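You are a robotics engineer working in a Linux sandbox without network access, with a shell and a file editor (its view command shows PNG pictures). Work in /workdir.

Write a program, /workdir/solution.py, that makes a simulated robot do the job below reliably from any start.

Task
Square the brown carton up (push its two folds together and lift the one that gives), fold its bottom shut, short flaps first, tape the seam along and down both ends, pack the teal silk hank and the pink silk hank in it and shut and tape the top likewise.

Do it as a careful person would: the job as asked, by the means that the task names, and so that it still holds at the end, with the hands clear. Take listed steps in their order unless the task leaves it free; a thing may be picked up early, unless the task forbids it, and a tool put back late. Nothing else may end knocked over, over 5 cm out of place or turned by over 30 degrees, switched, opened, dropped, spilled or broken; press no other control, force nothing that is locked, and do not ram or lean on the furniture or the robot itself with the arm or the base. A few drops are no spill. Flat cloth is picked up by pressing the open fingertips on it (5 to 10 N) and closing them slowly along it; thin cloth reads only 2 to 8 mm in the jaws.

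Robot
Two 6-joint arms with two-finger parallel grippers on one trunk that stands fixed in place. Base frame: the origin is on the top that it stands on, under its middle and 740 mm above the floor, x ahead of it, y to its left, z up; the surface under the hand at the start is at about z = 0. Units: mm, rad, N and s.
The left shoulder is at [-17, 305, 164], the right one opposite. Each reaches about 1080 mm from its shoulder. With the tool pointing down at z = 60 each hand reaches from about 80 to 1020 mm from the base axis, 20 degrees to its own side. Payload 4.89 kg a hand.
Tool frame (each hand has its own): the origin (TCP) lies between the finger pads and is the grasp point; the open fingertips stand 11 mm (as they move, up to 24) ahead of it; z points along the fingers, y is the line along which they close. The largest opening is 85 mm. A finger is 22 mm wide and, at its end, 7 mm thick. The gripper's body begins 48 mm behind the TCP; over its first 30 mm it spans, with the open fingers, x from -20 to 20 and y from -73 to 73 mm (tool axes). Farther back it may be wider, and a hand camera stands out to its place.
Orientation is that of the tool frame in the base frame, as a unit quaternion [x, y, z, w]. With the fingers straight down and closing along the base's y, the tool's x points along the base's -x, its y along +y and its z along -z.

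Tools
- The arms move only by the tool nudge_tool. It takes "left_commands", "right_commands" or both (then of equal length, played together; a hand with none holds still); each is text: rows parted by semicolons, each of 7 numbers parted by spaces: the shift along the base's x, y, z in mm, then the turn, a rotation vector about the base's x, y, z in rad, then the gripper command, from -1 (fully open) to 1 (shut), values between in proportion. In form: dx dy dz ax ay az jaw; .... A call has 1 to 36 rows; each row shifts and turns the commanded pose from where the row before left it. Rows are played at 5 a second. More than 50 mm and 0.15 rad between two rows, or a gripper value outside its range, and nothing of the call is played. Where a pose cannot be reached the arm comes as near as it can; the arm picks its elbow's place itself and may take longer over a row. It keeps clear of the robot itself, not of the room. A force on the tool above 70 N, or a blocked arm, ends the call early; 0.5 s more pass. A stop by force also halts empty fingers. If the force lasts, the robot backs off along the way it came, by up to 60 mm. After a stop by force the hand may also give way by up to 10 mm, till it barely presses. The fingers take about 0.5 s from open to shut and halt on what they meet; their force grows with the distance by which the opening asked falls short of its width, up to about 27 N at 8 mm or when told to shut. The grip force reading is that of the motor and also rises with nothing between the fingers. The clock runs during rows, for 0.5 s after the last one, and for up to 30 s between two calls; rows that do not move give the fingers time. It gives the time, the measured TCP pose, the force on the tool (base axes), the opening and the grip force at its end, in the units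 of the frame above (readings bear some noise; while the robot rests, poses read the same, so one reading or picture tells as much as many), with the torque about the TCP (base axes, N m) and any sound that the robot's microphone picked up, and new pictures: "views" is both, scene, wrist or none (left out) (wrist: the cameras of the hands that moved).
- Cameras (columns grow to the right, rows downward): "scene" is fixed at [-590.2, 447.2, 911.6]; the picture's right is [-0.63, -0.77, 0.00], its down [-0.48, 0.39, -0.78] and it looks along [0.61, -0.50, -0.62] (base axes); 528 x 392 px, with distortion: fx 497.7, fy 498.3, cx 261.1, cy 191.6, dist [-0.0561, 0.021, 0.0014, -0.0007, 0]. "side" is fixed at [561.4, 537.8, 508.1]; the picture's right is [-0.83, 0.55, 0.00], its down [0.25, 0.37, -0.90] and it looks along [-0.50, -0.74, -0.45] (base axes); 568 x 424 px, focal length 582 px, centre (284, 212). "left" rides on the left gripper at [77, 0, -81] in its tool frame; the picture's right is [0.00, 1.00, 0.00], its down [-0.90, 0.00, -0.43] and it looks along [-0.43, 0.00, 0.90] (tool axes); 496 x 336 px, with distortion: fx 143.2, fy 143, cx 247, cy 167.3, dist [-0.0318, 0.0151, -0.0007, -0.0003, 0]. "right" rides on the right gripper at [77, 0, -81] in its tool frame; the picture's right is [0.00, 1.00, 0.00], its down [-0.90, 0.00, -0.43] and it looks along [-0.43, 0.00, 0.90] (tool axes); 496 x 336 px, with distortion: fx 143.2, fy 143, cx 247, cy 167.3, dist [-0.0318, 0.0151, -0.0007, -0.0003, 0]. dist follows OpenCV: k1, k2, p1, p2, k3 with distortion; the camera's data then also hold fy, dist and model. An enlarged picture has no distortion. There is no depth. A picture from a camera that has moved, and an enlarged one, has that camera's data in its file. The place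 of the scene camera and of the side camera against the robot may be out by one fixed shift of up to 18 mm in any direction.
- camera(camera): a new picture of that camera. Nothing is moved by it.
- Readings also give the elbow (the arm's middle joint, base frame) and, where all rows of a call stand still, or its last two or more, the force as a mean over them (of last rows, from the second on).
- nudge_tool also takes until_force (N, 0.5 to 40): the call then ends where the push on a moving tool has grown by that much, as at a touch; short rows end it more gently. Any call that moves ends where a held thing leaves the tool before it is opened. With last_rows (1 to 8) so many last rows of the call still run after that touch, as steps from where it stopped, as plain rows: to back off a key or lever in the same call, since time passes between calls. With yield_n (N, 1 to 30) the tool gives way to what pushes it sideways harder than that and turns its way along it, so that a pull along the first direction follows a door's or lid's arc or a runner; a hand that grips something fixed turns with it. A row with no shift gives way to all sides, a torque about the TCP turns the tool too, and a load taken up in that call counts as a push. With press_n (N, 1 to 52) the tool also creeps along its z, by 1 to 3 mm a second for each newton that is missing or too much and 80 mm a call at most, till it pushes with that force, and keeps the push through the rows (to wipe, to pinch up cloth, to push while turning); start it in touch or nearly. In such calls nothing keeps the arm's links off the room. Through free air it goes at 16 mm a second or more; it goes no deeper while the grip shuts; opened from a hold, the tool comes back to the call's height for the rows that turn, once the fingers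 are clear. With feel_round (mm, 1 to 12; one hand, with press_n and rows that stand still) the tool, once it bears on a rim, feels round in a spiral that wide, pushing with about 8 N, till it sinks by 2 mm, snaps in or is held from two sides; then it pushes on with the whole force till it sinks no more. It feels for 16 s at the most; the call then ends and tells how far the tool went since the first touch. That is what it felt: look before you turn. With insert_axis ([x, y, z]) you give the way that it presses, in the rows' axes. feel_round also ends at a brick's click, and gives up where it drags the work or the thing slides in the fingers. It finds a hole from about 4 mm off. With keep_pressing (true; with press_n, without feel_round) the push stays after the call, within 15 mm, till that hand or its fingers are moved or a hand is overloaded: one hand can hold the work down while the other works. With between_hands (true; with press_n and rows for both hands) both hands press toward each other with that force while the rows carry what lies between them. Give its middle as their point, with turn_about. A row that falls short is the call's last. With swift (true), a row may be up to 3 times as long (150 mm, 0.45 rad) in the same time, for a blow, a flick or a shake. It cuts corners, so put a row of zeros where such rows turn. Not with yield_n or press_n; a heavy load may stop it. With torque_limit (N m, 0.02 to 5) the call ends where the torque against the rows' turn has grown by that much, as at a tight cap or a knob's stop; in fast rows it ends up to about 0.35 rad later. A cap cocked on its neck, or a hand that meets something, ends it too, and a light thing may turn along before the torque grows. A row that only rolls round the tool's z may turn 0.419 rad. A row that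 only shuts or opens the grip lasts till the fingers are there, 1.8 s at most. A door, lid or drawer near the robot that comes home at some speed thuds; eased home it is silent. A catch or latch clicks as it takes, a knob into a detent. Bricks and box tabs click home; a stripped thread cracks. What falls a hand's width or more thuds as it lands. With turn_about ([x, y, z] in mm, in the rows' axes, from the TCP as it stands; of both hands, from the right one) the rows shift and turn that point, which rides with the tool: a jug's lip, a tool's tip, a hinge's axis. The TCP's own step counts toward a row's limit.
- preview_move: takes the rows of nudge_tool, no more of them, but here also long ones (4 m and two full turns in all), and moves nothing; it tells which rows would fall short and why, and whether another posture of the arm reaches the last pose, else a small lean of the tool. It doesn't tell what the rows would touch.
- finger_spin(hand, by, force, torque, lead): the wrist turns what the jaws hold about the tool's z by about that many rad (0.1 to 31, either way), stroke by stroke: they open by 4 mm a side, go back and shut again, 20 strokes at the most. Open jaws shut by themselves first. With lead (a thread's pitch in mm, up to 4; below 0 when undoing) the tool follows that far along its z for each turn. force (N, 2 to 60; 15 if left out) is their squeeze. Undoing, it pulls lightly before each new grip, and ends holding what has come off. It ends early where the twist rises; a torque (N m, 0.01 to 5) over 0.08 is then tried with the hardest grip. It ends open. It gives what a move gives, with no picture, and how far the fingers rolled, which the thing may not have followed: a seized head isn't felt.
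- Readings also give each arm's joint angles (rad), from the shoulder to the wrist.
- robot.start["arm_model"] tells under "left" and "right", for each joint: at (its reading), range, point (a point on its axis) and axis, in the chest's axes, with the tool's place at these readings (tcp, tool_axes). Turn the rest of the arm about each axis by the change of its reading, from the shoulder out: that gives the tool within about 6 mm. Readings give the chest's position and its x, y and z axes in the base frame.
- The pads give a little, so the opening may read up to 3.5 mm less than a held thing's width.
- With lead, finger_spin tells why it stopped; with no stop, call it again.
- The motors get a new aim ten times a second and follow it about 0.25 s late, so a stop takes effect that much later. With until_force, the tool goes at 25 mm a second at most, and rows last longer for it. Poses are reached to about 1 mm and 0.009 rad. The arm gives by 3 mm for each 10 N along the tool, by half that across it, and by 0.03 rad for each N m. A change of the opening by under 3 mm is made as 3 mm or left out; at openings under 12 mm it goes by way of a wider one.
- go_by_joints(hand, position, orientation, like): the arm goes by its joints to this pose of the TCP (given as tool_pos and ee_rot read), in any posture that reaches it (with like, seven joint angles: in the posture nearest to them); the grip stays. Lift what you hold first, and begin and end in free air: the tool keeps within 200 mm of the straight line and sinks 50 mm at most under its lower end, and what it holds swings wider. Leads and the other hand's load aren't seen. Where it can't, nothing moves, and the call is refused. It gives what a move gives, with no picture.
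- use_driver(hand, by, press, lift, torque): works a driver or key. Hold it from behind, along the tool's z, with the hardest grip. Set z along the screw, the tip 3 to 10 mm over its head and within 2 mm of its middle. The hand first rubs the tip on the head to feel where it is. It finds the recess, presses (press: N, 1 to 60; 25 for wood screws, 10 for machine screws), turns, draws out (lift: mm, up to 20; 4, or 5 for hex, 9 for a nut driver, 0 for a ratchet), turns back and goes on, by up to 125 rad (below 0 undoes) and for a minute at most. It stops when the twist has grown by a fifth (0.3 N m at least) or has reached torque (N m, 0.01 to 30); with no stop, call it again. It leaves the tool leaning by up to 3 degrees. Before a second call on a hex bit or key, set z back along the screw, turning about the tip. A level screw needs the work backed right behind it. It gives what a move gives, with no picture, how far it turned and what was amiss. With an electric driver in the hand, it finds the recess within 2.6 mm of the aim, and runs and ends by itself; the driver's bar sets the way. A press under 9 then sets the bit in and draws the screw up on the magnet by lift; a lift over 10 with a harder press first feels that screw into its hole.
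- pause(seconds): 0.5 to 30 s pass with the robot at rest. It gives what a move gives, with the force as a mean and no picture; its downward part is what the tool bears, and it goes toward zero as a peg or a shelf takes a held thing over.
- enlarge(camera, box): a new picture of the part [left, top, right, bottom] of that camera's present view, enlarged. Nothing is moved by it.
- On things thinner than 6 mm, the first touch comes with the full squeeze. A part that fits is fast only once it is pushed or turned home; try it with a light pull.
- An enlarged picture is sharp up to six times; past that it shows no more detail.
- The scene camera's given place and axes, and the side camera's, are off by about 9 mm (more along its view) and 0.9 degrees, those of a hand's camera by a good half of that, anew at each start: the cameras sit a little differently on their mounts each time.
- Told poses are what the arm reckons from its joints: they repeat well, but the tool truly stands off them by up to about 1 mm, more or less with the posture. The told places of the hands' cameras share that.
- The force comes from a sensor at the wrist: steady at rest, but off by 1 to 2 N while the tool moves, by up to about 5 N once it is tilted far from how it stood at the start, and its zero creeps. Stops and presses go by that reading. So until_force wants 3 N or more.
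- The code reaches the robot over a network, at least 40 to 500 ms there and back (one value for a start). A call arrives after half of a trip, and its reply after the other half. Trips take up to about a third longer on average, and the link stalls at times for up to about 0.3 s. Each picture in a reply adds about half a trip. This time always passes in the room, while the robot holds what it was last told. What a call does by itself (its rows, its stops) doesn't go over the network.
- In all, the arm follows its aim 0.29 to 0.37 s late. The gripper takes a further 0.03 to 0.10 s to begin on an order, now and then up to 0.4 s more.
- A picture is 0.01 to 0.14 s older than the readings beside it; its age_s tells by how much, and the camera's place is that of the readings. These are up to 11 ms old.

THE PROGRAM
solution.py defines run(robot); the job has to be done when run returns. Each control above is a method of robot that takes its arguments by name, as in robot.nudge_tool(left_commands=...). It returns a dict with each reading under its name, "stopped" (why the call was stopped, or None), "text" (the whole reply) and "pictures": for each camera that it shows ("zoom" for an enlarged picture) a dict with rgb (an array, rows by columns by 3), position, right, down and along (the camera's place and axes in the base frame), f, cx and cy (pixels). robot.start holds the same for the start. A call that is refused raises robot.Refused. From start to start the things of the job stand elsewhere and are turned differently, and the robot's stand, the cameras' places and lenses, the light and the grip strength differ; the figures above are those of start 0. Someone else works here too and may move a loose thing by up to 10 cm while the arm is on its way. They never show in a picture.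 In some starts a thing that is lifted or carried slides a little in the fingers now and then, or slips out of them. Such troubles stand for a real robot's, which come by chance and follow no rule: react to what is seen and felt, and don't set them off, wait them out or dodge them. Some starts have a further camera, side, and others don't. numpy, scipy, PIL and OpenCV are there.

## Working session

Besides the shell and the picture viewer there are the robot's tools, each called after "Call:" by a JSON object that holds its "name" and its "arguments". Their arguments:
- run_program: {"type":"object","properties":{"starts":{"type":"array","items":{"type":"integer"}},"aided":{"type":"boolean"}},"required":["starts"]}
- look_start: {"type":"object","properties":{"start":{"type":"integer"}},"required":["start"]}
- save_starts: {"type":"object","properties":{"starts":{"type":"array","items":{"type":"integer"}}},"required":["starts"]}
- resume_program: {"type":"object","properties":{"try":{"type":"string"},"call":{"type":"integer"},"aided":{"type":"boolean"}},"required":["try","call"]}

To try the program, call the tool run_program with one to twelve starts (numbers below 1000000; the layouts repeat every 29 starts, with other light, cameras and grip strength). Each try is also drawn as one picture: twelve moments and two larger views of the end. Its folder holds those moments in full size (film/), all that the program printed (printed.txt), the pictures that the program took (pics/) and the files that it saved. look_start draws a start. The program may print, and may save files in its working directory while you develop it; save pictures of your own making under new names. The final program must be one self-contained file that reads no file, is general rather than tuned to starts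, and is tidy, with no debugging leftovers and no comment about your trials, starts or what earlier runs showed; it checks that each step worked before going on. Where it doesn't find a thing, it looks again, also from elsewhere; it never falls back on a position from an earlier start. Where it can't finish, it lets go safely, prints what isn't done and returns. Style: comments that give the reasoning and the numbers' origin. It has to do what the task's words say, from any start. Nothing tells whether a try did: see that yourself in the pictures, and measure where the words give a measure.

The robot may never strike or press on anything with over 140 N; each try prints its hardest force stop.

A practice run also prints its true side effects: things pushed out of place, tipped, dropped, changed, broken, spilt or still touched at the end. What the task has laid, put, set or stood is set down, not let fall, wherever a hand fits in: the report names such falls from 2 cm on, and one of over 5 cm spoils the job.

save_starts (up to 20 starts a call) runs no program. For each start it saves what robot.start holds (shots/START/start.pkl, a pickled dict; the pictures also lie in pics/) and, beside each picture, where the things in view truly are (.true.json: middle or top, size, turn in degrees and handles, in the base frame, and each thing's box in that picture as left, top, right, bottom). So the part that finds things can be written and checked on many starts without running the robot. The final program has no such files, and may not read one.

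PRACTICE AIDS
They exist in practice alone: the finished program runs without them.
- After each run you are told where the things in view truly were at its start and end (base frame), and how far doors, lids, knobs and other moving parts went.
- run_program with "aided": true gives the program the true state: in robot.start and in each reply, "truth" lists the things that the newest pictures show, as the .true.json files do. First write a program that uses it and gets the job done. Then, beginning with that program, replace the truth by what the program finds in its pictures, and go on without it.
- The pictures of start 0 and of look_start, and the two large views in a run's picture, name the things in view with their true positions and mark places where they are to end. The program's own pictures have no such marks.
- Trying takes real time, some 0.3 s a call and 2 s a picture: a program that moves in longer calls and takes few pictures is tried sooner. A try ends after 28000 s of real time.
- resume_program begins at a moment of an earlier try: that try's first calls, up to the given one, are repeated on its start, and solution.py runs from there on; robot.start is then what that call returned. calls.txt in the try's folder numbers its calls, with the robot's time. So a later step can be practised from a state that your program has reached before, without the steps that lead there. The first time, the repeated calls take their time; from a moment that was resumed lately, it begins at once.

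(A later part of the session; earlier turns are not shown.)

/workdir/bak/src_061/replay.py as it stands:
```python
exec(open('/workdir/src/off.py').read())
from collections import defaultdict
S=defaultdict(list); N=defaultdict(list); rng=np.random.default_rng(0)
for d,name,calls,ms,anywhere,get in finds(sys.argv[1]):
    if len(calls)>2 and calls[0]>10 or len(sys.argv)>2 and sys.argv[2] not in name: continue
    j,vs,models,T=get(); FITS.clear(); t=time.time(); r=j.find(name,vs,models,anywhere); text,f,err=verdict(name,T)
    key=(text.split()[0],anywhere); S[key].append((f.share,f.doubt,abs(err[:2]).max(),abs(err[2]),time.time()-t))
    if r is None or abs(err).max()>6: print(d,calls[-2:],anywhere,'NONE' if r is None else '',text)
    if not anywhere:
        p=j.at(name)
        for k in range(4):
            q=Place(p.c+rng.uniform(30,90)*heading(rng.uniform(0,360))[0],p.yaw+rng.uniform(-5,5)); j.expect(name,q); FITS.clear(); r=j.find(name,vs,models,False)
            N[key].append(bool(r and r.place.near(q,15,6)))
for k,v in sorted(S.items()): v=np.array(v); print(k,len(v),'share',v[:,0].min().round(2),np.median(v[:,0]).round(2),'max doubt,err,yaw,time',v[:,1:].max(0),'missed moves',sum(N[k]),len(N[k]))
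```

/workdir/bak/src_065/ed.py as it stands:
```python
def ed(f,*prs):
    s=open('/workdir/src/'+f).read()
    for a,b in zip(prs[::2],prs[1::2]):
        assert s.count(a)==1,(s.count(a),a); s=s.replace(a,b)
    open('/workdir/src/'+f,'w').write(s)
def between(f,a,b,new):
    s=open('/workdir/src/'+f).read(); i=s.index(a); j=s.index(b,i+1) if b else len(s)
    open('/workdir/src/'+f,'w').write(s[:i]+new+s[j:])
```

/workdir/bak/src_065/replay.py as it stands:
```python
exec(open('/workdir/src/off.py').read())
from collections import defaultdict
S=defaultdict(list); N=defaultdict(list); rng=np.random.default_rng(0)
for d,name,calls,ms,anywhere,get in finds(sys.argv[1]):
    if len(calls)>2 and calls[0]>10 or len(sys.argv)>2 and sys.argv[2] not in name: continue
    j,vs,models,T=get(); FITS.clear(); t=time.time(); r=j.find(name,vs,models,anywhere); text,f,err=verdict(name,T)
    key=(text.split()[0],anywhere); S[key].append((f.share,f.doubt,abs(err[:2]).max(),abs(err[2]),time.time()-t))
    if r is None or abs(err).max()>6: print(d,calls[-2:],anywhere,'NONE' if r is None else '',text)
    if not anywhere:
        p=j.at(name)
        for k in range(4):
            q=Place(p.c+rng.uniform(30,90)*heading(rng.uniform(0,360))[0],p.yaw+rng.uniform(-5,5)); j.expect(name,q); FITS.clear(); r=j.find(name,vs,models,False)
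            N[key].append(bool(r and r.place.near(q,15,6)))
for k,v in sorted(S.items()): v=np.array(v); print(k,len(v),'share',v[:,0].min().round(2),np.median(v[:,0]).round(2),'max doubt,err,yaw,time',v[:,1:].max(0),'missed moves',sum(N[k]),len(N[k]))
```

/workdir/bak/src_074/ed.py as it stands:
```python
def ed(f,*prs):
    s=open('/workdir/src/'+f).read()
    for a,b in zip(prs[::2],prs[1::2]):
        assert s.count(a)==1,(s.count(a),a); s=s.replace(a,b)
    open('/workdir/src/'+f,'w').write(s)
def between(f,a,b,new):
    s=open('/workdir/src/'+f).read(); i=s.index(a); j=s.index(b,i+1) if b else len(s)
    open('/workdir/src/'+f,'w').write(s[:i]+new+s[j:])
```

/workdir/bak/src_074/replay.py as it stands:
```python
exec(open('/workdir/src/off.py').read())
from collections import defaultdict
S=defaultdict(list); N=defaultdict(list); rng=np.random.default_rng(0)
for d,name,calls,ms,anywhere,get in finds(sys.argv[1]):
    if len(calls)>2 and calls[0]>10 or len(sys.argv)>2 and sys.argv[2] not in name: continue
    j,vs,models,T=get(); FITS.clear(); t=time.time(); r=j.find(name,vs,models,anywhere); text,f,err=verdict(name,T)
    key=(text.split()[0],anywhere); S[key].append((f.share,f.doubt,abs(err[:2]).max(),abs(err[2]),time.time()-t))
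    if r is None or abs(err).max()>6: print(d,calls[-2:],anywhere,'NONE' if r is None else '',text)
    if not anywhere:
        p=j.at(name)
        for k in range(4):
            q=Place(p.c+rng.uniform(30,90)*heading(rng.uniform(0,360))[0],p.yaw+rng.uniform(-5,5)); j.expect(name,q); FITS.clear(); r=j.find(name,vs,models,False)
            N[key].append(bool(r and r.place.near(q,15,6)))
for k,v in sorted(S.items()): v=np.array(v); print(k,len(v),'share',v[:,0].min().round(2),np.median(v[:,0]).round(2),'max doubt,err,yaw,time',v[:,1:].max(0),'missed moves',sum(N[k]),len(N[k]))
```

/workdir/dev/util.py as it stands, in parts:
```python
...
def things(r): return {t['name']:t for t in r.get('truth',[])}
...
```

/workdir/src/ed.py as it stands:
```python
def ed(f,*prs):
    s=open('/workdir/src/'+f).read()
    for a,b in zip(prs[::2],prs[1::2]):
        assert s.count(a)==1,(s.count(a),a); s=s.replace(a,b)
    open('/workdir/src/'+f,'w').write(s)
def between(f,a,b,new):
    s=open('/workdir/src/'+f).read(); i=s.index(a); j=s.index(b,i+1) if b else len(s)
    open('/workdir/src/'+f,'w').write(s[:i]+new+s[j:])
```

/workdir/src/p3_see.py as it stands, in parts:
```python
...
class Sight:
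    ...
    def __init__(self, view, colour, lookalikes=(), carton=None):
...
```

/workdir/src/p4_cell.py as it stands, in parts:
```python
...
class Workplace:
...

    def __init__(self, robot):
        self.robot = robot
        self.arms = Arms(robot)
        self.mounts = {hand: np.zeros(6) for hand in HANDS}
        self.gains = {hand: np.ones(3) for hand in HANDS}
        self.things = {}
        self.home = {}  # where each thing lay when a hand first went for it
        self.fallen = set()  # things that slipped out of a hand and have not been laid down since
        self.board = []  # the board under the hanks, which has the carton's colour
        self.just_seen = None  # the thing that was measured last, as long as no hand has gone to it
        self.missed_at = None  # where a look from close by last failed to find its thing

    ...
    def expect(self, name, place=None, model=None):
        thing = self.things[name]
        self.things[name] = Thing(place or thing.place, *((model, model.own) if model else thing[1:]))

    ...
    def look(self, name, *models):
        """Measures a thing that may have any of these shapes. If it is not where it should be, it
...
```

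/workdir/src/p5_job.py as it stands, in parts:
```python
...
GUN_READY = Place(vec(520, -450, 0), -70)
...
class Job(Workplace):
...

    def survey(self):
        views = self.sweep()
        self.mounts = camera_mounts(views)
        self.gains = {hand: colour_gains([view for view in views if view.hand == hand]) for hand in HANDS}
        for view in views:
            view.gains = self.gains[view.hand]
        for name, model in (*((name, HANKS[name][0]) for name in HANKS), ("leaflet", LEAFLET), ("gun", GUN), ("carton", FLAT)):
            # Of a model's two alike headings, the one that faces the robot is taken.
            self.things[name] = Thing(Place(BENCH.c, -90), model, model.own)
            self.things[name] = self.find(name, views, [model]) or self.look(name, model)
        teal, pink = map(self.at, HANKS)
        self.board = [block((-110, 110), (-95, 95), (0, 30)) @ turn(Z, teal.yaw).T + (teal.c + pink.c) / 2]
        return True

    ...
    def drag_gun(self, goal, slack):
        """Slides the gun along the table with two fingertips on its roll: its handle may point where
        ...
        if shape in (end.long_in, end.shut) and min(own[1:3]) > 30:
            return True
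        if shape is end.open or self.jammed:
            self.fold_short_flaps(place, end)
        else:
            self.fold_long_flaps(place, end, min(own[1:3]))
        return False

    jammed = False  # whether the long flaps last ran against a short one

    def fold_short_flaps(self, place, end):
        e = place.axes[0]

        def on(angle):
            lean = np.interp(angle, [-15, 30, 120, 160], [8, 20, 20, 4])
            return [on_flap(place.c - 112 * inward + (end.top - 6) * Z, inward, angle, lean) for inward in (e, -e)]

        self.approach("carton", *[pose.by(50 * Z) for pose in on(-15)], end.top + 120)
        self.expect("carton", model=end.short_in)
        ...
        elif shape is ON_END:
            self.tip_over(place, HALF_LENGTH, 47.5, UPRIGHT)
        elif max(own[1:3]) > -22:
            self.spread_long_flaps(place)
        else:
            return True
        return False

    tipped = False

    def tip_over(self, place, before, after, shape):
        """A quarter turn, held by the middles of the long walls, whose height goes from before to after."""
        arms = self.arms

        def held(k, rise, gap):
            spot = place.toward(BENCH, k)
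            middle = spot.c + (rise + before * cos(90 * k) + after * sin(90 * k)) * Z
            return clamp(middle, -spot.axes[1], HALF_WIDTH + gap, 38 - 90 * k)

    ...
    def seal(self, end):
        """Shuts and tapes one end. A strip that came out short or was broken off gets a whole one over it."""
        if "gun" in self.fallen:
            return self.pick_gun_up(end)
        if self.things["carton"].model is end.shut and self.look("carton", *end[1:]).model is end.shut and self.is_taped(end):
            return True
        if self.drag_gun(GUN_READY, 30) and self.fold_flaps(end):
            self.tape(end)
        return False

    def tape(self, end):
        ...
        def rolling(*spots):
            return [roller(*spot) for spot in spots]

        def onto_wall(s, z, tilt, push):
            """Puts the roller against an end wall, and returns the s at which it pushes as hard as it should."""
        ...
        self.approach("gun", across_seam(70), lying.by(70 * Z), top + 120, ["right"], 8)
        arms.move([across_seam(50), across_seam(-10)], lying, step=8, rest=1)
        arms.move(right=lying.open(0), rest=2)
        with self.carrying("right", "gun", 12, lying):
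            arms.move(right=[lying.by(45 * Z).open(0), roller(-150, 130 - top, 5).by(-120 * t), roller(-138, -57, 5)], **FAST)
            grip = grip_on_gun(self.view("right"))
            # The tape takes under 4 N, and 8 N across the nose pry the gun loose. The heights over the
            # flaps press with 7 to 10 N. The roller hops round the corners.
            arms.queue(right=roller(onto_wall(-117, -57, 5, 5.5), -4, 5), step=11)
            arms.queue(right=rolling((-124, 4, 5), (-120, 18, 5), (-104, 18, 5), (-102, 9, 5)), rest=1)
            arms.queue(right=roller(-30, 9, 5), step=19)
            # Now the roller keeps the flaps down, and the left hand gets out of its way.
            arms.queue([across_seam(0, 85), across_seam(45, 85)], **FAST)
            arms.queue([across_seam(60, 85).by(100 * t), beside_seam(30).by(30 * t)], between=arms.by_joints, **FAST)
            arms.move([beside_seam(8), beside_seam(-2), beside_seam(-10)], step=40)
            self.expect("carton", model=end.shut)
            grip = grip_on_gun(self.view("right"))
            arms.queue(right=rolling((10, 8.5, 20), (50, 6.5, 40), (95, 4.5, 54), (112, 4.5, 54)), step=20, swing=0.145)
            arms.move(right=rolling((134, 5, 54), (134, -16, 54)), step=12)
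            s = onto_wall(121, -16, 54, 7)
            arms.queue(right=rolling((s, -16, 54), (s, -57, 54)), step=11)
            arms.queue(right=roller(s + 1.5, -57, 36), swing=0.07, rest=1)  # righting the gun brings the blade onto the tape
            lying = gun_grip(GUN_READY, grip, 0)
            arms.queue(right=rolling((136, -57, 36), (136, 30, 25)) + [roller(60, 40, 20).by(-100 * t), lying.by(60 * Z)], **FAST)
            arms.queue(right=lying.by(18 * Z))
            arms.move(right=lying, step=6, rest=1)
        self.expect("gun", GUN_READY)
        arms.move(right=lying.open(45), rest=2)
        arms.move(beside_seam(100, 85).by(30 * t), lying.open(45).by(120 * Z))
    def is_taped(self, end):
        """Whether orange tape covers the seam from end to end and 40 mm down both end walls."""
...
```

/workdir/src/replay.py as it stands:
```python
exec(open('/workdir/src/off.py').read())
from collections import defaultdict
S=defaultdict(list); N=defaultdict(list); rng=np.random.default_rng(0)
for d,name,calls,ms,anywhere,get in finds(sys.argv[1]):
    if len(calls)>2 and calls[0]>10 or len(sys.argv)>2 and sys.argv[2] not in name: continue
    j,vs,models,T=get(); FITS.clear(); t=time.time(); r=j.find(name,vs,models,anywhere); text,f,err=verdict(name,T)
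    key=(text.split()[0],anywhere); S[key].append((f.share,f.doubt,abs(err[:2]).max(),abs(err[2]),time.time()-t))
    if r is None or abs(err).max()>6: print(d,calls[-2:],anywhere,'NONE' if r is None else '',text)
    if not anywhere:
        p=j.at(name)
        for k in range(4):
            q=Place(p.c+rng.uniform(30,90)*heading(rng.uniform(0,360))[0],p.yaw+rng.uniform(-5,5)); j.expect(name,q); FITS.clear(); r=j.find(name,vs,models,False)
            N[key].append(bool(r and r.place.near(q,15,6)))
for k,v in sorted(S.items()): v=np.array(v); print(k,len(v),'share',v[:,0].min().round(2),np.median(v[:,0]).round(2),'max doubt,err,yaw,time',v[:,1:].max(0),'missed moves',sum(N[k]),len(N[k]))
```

View /tmp/m.png

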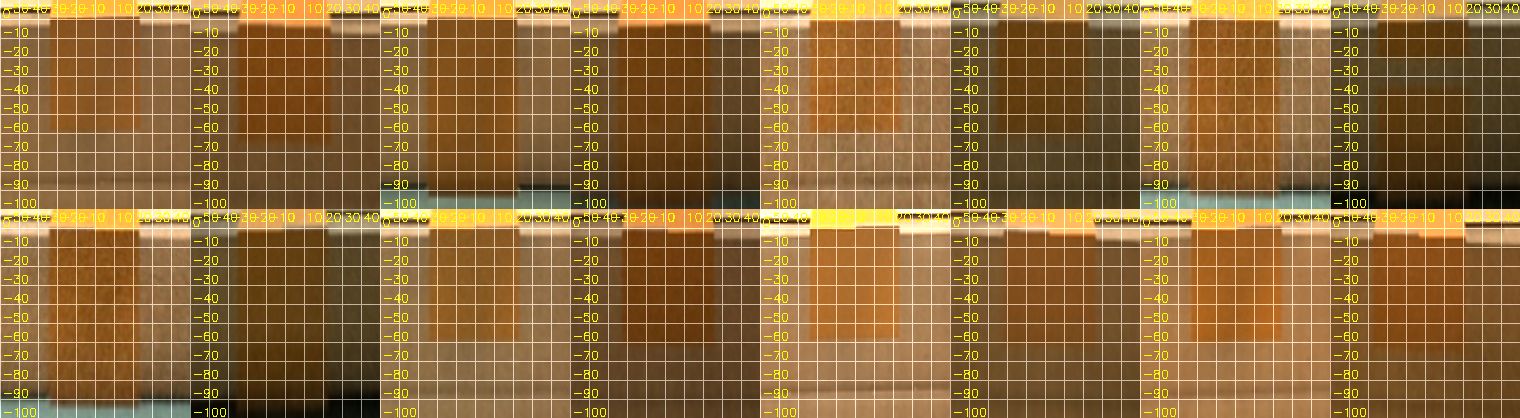

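```bash
cd /workdir/src; python3 - <<'E'
from ed import *
ed('p5_job.py','''        if self.things["carton"].model is end.shut and self.look("carton", *end[1:]).model is end.shut and self.is_taped(end):
            return True
''','''        if end in self.rolled_over and min(self.look("carton", *end[1:]).own[1:3]) > 58 and self.is_taped(end):
            return True  # loose long flaps would stand at 46 degrees
''','''            self.expect("carton", model=end.shut)
''','''            self.expect("carton", model=end.shut)
            self.rolled_over.append(end)
''','5, 5.5), -4, 5), step=11)','5, 5.5), -4, 5), step=7)','(134, -16, 54)','(134, -11, 54)','onto_wall(121, -16,','onto_wall(121, -11,','rolling((s, -16, 54), (s, -57, 54)), step=11)','rolling((s, -11, 54), (s, -57, 54)), step=7)',
'''    jammed = False  # whether the long flaps last ran against a short one

''','','''    tipped = False

''','','''    def survey(self):
''','''    def __init__(self, robot):
        super().__init__(robot)
        self.jammed = False  # whether the long flaps last ran against a short one
        self.tipped = False  # whether the carton was seen standing on its end
        self.strip_laid = False  # whether tape was laid that has not been looked at yet

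    def survey(self):
''')
ed('p5_job.py','''        if end in self.rolled_over and min(self.look("carton", *end[1:]).own[1:3]) > 58 and self.is_taped(end):
            return True  # loose long flaps would stand at 46 degrees
''','''        # Loose long flaps stand at 46 degrees.
        if self.strip_laid and min(self.look("carton", *end[1:]).own[1:3]) > 58 and self.is_taped(end):
            self.strip_laid = False
            return True
        self.strip_laid = False
''','self.rolled_over.append(end)','self.strip_laid = True')
between('p5_job.py','        # Loose long flaps stand','        if self.drag_gun(GUN_READY, 30)','''        if self.strip_laid:
            shut = min(self.look("carton", *end[1:]).own[1:3]) > 58  # loose long flaps stand at 46 degrees
            taped, self.strip_laid = shut and self.is_taped(end), False
            if taped:
                return True
''')
E
grep -h -E "look.*(long_in|shut)" ../runs/074*/log.txt | awk '{print $2,$7,$8,$(NF-2),$(NF-1)}' | tr -d , | awk '{m=$2<$3?$2:$3; print $1, int(m/4)*4}' | sort | uniq -c | tr '\n' ';'; for s in 104 107 112; do sed -n '/^5:/,/^7:/p' ../runs/074_start$s/log.txt | grep -v '^#' | grep -v near | cut -c1-130; done
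```

```text
     18 BOTTOM.long_in 44;      9 BOTTOM.shut 76;     18 TOP.long_in 44;      1 TOP.long_in 64;      2 TOP.long_in 68;     12 TOP.shut 72;     12 TOP.shut 76;      8 TOP.shut 80;5:turn_over#174
  look#186  ON_END [461, 5, -1] err[0.7, 0.9, 0.0] s0.85/0.72 d0.3 
  look#198  UPRIGHT [462, 6, -1, 91, 1, 0, 0, 1] err[0.7, 1.1, 0.2] s0.97/0.94 d0.4 
  look#208  TOP.open [462, 11, -1, 91, -31, -35, 0, 1] err[-0.2, 1.5, 0.2] s0.96/0.90 d0.3 btf=-32 Ftf=-34
6:pack#208
  look#212  teal hank [243, 153, -73, 30, 1, 3] err[-0.6, -0.4, -0.4] s0.80/0.57 d0.5 
  look#216  pink hank [161, 128, -73, 29, 2, 3] err[-0.6, -0.3, -0.3] s0.84/0.60 d0.5 
  look#229  TOP.open [462, 10, -1, 91, -32, -36, 0, 1] err[0.2, 1.3, 0.1] s0.98/0.96 d0.3 btf=-32 Ftf=-34
  look#232  teal hank [489, 11, -91, 32, -1, 3] err[-0.3, 0.7, -0.9] s0.80/0.62 d0.5 
  look#236  pink hank [162, 127, -74, 29, 2, 3] err[0.2, -0.7, -0.5] s0.84/0.57 d0.5 
  look#248  TOP.open [466, 10, -1, 91, -32, -35, 0, 1] err[0.5, 0.7, 0.1] s0.98/0.97 d0.3 btf=-32 Ftf=-34
  look#251  teal hank [497, 9, -92, 33, -1, 3] err[-1.4, 0.3, -0.3] s0.80/0.66 d0.6 
  look#254  pink hank [435, 10, -91, 34, -1, 2] err[-0.9, 0.3, -0.4] s0.87/0.65 d0.5 
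7:fold_flaps#254
5:turn_over#175
  look#187  ON_END [460, 7, 1] err[0.0, 2.1, 0.9] s0.95/0.74 d0.4 
  look#200  UPRIGHT [461, 7, -1, 90, 3, -2, 0, -1] err[-0.1, 2.9, 0.3] s0.99/0.97 d0.4 
  look#210  TOP.open [463, 25, 0, 90, -29, -36, 0, 0] err[0.3, 1.6, -0.2] s0.97/0.93 d0.5 btf=-30 Ftf=-34
  look#222  TOP.open [461, 6, 0, 90, -26, -30, 0, 0] err[1.3, 1.1, 0.3] s0.98/0.89 d0.4 btf=-28 Ftf=-27
6:pack#222
  look#226  teal hank [232, 93, -126, 30, 1, 4] err[1.2, -0.6, -0.8] s0.80/0.52 d0.6 
  look#230  pink hank [162, 143, -125, 29, 0, 4] err[2.1, -1.4, -0.4] s0.81/0.58 d0.6 
  look#242  TOP.open [461, 6, 0, 90, -27, -30, 0, 0] err[0.6, 1.4, -0.2] s0.99/0.92 d0.4 btf=-28 Ftf=-27
  look#245  teal hank [487, 6, -89, 34, -2, 3] err[0.1, 0.3, -0.3] s0.83/0.60 d0.6 
  look#249  pink hank [162, 143, -125, 30, 0, 3] err[1.8, -1.5, -0.5] s0.83/0.57 d0.6 
  look#261  TOP.open [465, 6, 0, 90, -27, -31, 0, 0] err[0.4, 1.4, -0.2] s0.98/0.87 d0.4 btf=-28 Ftf=-27
  look#264  teal hank [497, 6, -91, 35, -1, 3] err[-0.4, 0.8, 0.1] s0.83/0.61 d0.6 
  look#267  pink hank [433, 7, -90, 33, -3, 2] err[0.5, 0.5, -0.2] s0.85/0.56 d0.6 
7:fold_flaps#267
5:turn_over#175
  look#187  ON_END [457, 6, 1] err[-0.5, 1.6, 0.6] s0.89/0.74 d0.4 
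  look#199  UPRIGHT [458, 7, 1, 91, 2, 0, 0, 1] err[-1.8, 2.1, 0.6] s0.98/0.92 d0.3 
  look#209  TOP.open [457, 6, 1, 91, -33, -34, 0, 1] err[-1.5, 1.0, 0.5] s0.97/0.87 d0.3 btf=-34 Ftf=-33
6:pack#209
  look#213  teal hank [229, 86, -91, 32, 2, 4] err[-4.3, 1.3, -0.4] s0.80/0.60 d0.5 
  look#218  pink hank [144, 87, -91, 30, 2, 3] err[-3.4, -0.3, -0.3] s0.81/0.51 d0.6 
  look#230  TOP.open [458, 6, 1, 91, -32, -36, 0, 1] err[-1.8, 1.7, 0.5] s0.98/0.86 d0.4 btf=-34 Ftf=-33
  look#233  teal hank [481, 5, -90, 33, -1, 3] err[-2.9, -0.2, -1.2] s0.81/0.60 d0.6 
  look#237  pink hank [144, 87, -91, 32, 2, 3] err[-2.7, -0.3, -0.5] s0.83/0.55 d0.5 
  look#249  TOP.open [461, 5, 0, 91, -32, -34, 0, 1] err[-1.4, 0.9, 0.3] s0.98/0.86 d0.4 btf=-34 Ftf=-33
  look#252  teal hank [488, 4, -91, 34, -1, 3] err[-2.7, 0.8, -0.3] s0.80/0.65 d0.5 
  look#255  pink hank [429, 6, -90, 33, -2, 2] err[-3.4, -0.0, -0.9] s0.81/0.61 d0.6 
7:fold_flaps#255
```

```bash
cd /workdir/src; (timeout 560 python3 replay.py '074_start11[03]' > /tmp/r1.txt 2>&1 &) ; timeout 560 python3 replay.py '074_start10[5-7]' > /tmp/r2.txt 2>&1; cut -c1-170 /tmp/r1.txt /tmp/r2.txt
```

```text
('BOTTOM.long_in', True) 2 share 0.98 0.98 max doubt,err,yaw,time [0.26 1.02 0.62 2.62] missed moves 0 0
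('BOTTOM.open', False) 2 share 0.87 0.94 max doubt,err,yaw,time [0.5  3.99 0.56 0.15] missed moves 0 8
('BOTTOM.open', True) 2 share 0.98 0.99 max doubt,err,yaw,time [0.36 2.48 0.84 0.78] missed moves 0 0
('BOTTOM.short_in', False) 1 share 0.95 0.95 max doubt,err,yaw,time [0.58 0.31 0.33 0.14] missed moves 0 4
('BOTTOM.short_in', True) 1 share 0.95 0.95 max doubt,err,yaw,time [0.34 1.04 0.05 2.5 ] missed moves 0 0
('BOTTOM.shut', False) 1 share 0.94 0.94 max doubt,err,yaw,time [0.66 2.11 0.11 0.13] missed moves 0 4
('BOTTOM.shut', True) 1 share 0.97 0.97 max doubt,err,yaw,time [0.22 1.27 0.3  2.55] missed moves 0 0
('FLAT', False) 3 share 0.94 0.95 max doubt,err,yaw,time [1.14 2.72 0.92 0.1 ] missed moves 0 12
('FLAT', True) 5 share 0.99 1.0 max doubt,err,yaw,time [0.45 2.1  0.61 1.61] missed moves 0 0
('GUN', False) 8 share 0.88 0.89 max doubt,err,yaw,time [0.74 1.73 1.08 0.07] missed moves 0 32
('GUN', True) 11 share 0.88 0.92 max doubt,err,yaw,time [0.73 2.18 0.8  2.87] missed moves 0 0
('LEAFLET', False) 4 share 0.69 0.71 max doubt,err,yaw,time [1.12 5.   0.76 0.06] missed moves 0 16
('LEAFLET', True) 15 share 0.86 0.93 max doubt,err,yaw,time [0.93 1.67 0.97 0.7 ] missed moves 0 0
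('ON_END', False) 1 share 0.99 0.99 max doubt,err,yaw,time [0.66 3.06 1.67 0.09] missed moves 0 4
('ON_END', True) 1 share 0.89 0.89 max doubt,err,yaw,time [0.36 1.49 0.41 1.13] missed moves 0 0
('TOP.long_in', True) 6 share 0.95 0.96 max doubt,err,yaw,time [0.24 1.66 0.52 3.02] missed moves 0 0
('TOP.open', False) 2 share 0.9 0.95 max doubt,err,yaw,time [0.64 3.26 0.45 0.13] missed moves 0 8
('TOP.open', True) 5 share 0.96 0.98 max doubt,err,yaw,time [0.36 2.07 0.52 2.59] missed moves 0 0
('TOP.short_in', False) 1 share 0.84 0.84 max doubt,err,yaw,time [0.55 2.76 0.55 0.12] missed moves 0 4
('TOP.short_in', True) 1 share 0.99 0.99 max doubt,err,yaw,time [0.34 1.33 0.01 2.54] missed moves 0 0
('TOP.shut', False) 1 share 0.99 0.99 max doubt,err,yaw,time [0.38 1.76 0.23 0.1 ] missed moves 0 4
('TOP.shut', True) 7 share 0.96 0.96 max doubt,err,yaw,time [0.26 1.68 0.58 3.79] missed moves 0 0
('TUBE', False) 1 share 0.72 0.72 max doubt,err,yaw,time [0.79 3.65 1.75 0.1 ] missed moves 0 4
('TUBE', True) 1 share 0.93 0.93 max doubt,err,yaw,time [0.28 1.34 0.16 1.51] missed moves 0 0
('UPRIGHT', False) 1 share 1.0 1.0 max doubt,err,yaw,time [0.41 0.6  0.16 0.15] missed moves 0 4
('UPRIGHT', True) 1 share 0.98 0.98 max doubt,err,yaw,time [0.39 2.31 0.16 1.44] missed moves 0 0
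('pink', False) 1 share 0.82 0.82 max doubt,err,yaw,time [0.66 0.9  0.18 0.08] missed moves 0 4
('pink', True) 5 share 0.81 0.82 max doubt,err,yaw,time [1.24 1.73 0.53 1.91] missed moves 0 0
('teal', False) 1 share 0.82 0.82 max doubt,err,yaw,time [0.66 0.86 0.44 0.08] missed moves 0 4
('teal', True) 5 share 0.78 0.8 max doubt,err,yaw,time [1.46 1.76 0.59 1.88] missed moves 0 0
074_start105 [21, 22] True NONE teal hank [660, 165, -110, 27, 0, 1] err[432.0, 81.0, 67.0] s0.00/0.00 d774.6 
074_start105 [65, 66] True NONE teal hank [660, 165, -110, 27, 0, 1] err[432.0, 81.0, 67.0] s0.00/0.00 d774.6 
074_start105 [160, 161] False  TUBE [434, -126, -77, 83] err[1.7, 5.1, -6.0] s0.76/0.55 d0.7 lw=80
074_start105 [447] False NONE LEAFLET [626, 326, -90] err[2.8, 0.8, 0.9] s1.00/1.00 d316.2 
074_start105 [456] False NONE LEAFLET [626, 325, -90] err[2.9, 0.5, 1.0] s1.00/1.00 d316.2 
074_start106 [26] False  LEAFLET [490, -200, -88] err[2.2, -6.2, -0.3] s0.72/0.72 d0.7 
074_start107 [363] False NONE LEAFLET [629, 323, -91] err[3.4, -0.5, 0.5] s1.00/1.00 d316.2 
074_start107 [372] False NONE LEAFLET [629, 324, -90] err[3.3, -0.4, 0.5] s1.00/1.00 d316.2 
('BOTTOM.long_in', True) 6 share 0.97 0.98 max doubt,err,yaw,time [0.3  1.56 0.46 3.28] missed moves 0 0
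('BOTTOM.open', False) 6 share 0.84 0.95 max doubt,err,yaw,time [0.72 3.72 0.97 0.13] missed moves 0 24
('BOTTOM.open', True) 6 share 0.97 0.97 max doubt,err,yaw,time [0.38 4.91 0.53 0.72] missed moves 0 0
('BOTTOM.short_in', False) 3 share 0.88 0.93 max doubt,err,yaw,time [0.83 3.12 0.51 0.14] missed moves 0 12
('BOTTOM.short_in', True) 3 share 0.94 0.95 max doubt,err,yaw,time [0.37 3.15 0.51 3.01] missed moves 0 0
('BOTTOM.shut', False) 3 share 0.89 0.92 max doubt,err,yaw,time [0.83 1.06 1.89 0.13] missed moves 0 12
('BOTTOM.shut', True) 3 share 0.95 0.98 max doubt,err,yaw,time [0.26 1.93 0.22 3.35] missed moves 0 0
('FLAT', False) 9 share 0.6 0.97 max doubt,err,yaw,time [1.5  5.36 1.9  0.12] missed moves 1 36
('FLAT', True) 11 share 0.97 1.0 max doubt,err,yaw,time [0.45 2.87 0.66 1.75] missed moves 0 0
('GUN', False) 12 share 0.84 0.93 max doubt,err,yaw,time [0.9  1.98 1.39 0.08] missed moves 1 48
('GUN', True) 17 share 0.88 0.96 max doubt,err,yaw,time [0.79 2.96 1.03 3.03] missed moves 0 0
('LEAFLET', False) 8 share 0.72 1.0 max doubt,err,yaw,time [316.23   6.22   0.95   0.06] missed moves 0 32
('LEAFLET', True) 16 share 0.85 0.92 max doubt,err,yaw,time [0.9  2.94 1.08 0.7 ] missed moves 0 0
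('ON_END', False) 3 share 0.91 0.95 max doubt,err,yaw,time [0.64 3.94 3.2  0.11] missed moves 0 12
('ON_END', True) 3 share 0.95 0.95 max doubt,err,yaw,time [0.39 2.57 1.44 1.14] missed moves 0 0
('TOP.long_in', True) 6 share 0.93 0.94 max doubt,err,yaw,time [0.28 1.55 0.66 3.59] missed moves 0 0
('TOP.open', False) 6 share 0.9 0.95 max doubt,err,yaw,time [0.76 1.8  1.72 0.14] missed moves 0 24
('TOP.open', True) 15 share 0.94 0.96 max doubt,err,yaw,time [0.46 2.46 0.55 2.64] missed moves 0 0
('TOP.short_in', False) 3 share 0.86 0.87 max doubt,err,yaw,time [0.61 2.92 0.39 0.14] missed moves 0 12
('TOP.short_in', True) 3 share 0.95 0.96 max doubt,err,yaw,time [0.38 1.9  0.72 3.12] missed moves 0 0
('TOP.shut', False) 3 share 0.95 1.0 max doubt,err,yaw,time [0.97 3.55 0.55 0.09] missed moves 0 12
('TOP.shut', True) 9 share 0.95 0.96 max doubt,err,yaw,time [0.3  2.78 0.77 3.59] missed moves 0 0
('TUBE', False) 3 share 0.58 0.69 max doubt,err,yaw,time [0.78 5.12 6.02 0.11] missed moves 0 12
('TUBE', True) 3 share 0.94 0.95 max doubt,err,yaw,time [0.33 1.09 0.62 1.57] missed moves 0 0
('UPRIGHT', False) 3 share 0.97 0.99 max doubt,err,yaw,time [0.58 3.51 0.8  0.14] missed moves 0 12
('UPRIGHT', True) 3 share 0.96 0.96 max doubt,err,yaw,time [0.47 3.18 0.52 1.51] missed moves 0 0
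('pink', False) 3 share 0.8 0.84 max doubt,err,yaw,time [0.66 2.1  0.83 0.08] missed moves 0 12
('pink', True) 11 share 0.79 0.83 max doubt,err,yaw,time [1.45 2.11 0.67 1.75] missed moves 0 0
('teal', False) 3 share 0.75 0.78 max doubt,err,yaw,time [0.71 1.47 1.16 0.08] missed moves 0 12
('teal', True) 14 share 0.0 0.8 max doubt,err,yaw,time [774.6  432.    67.     1.78] missed moves 0 0
```

```bash
cd /workdir/src; ./mk; ./drall 2>&1 | tail -8 | cut -c1-200; ./mk
```

```text
24 !! [two_views, go_and_see, over] {rightpost: (6, ([ 222., -545.,  371.]))}
```

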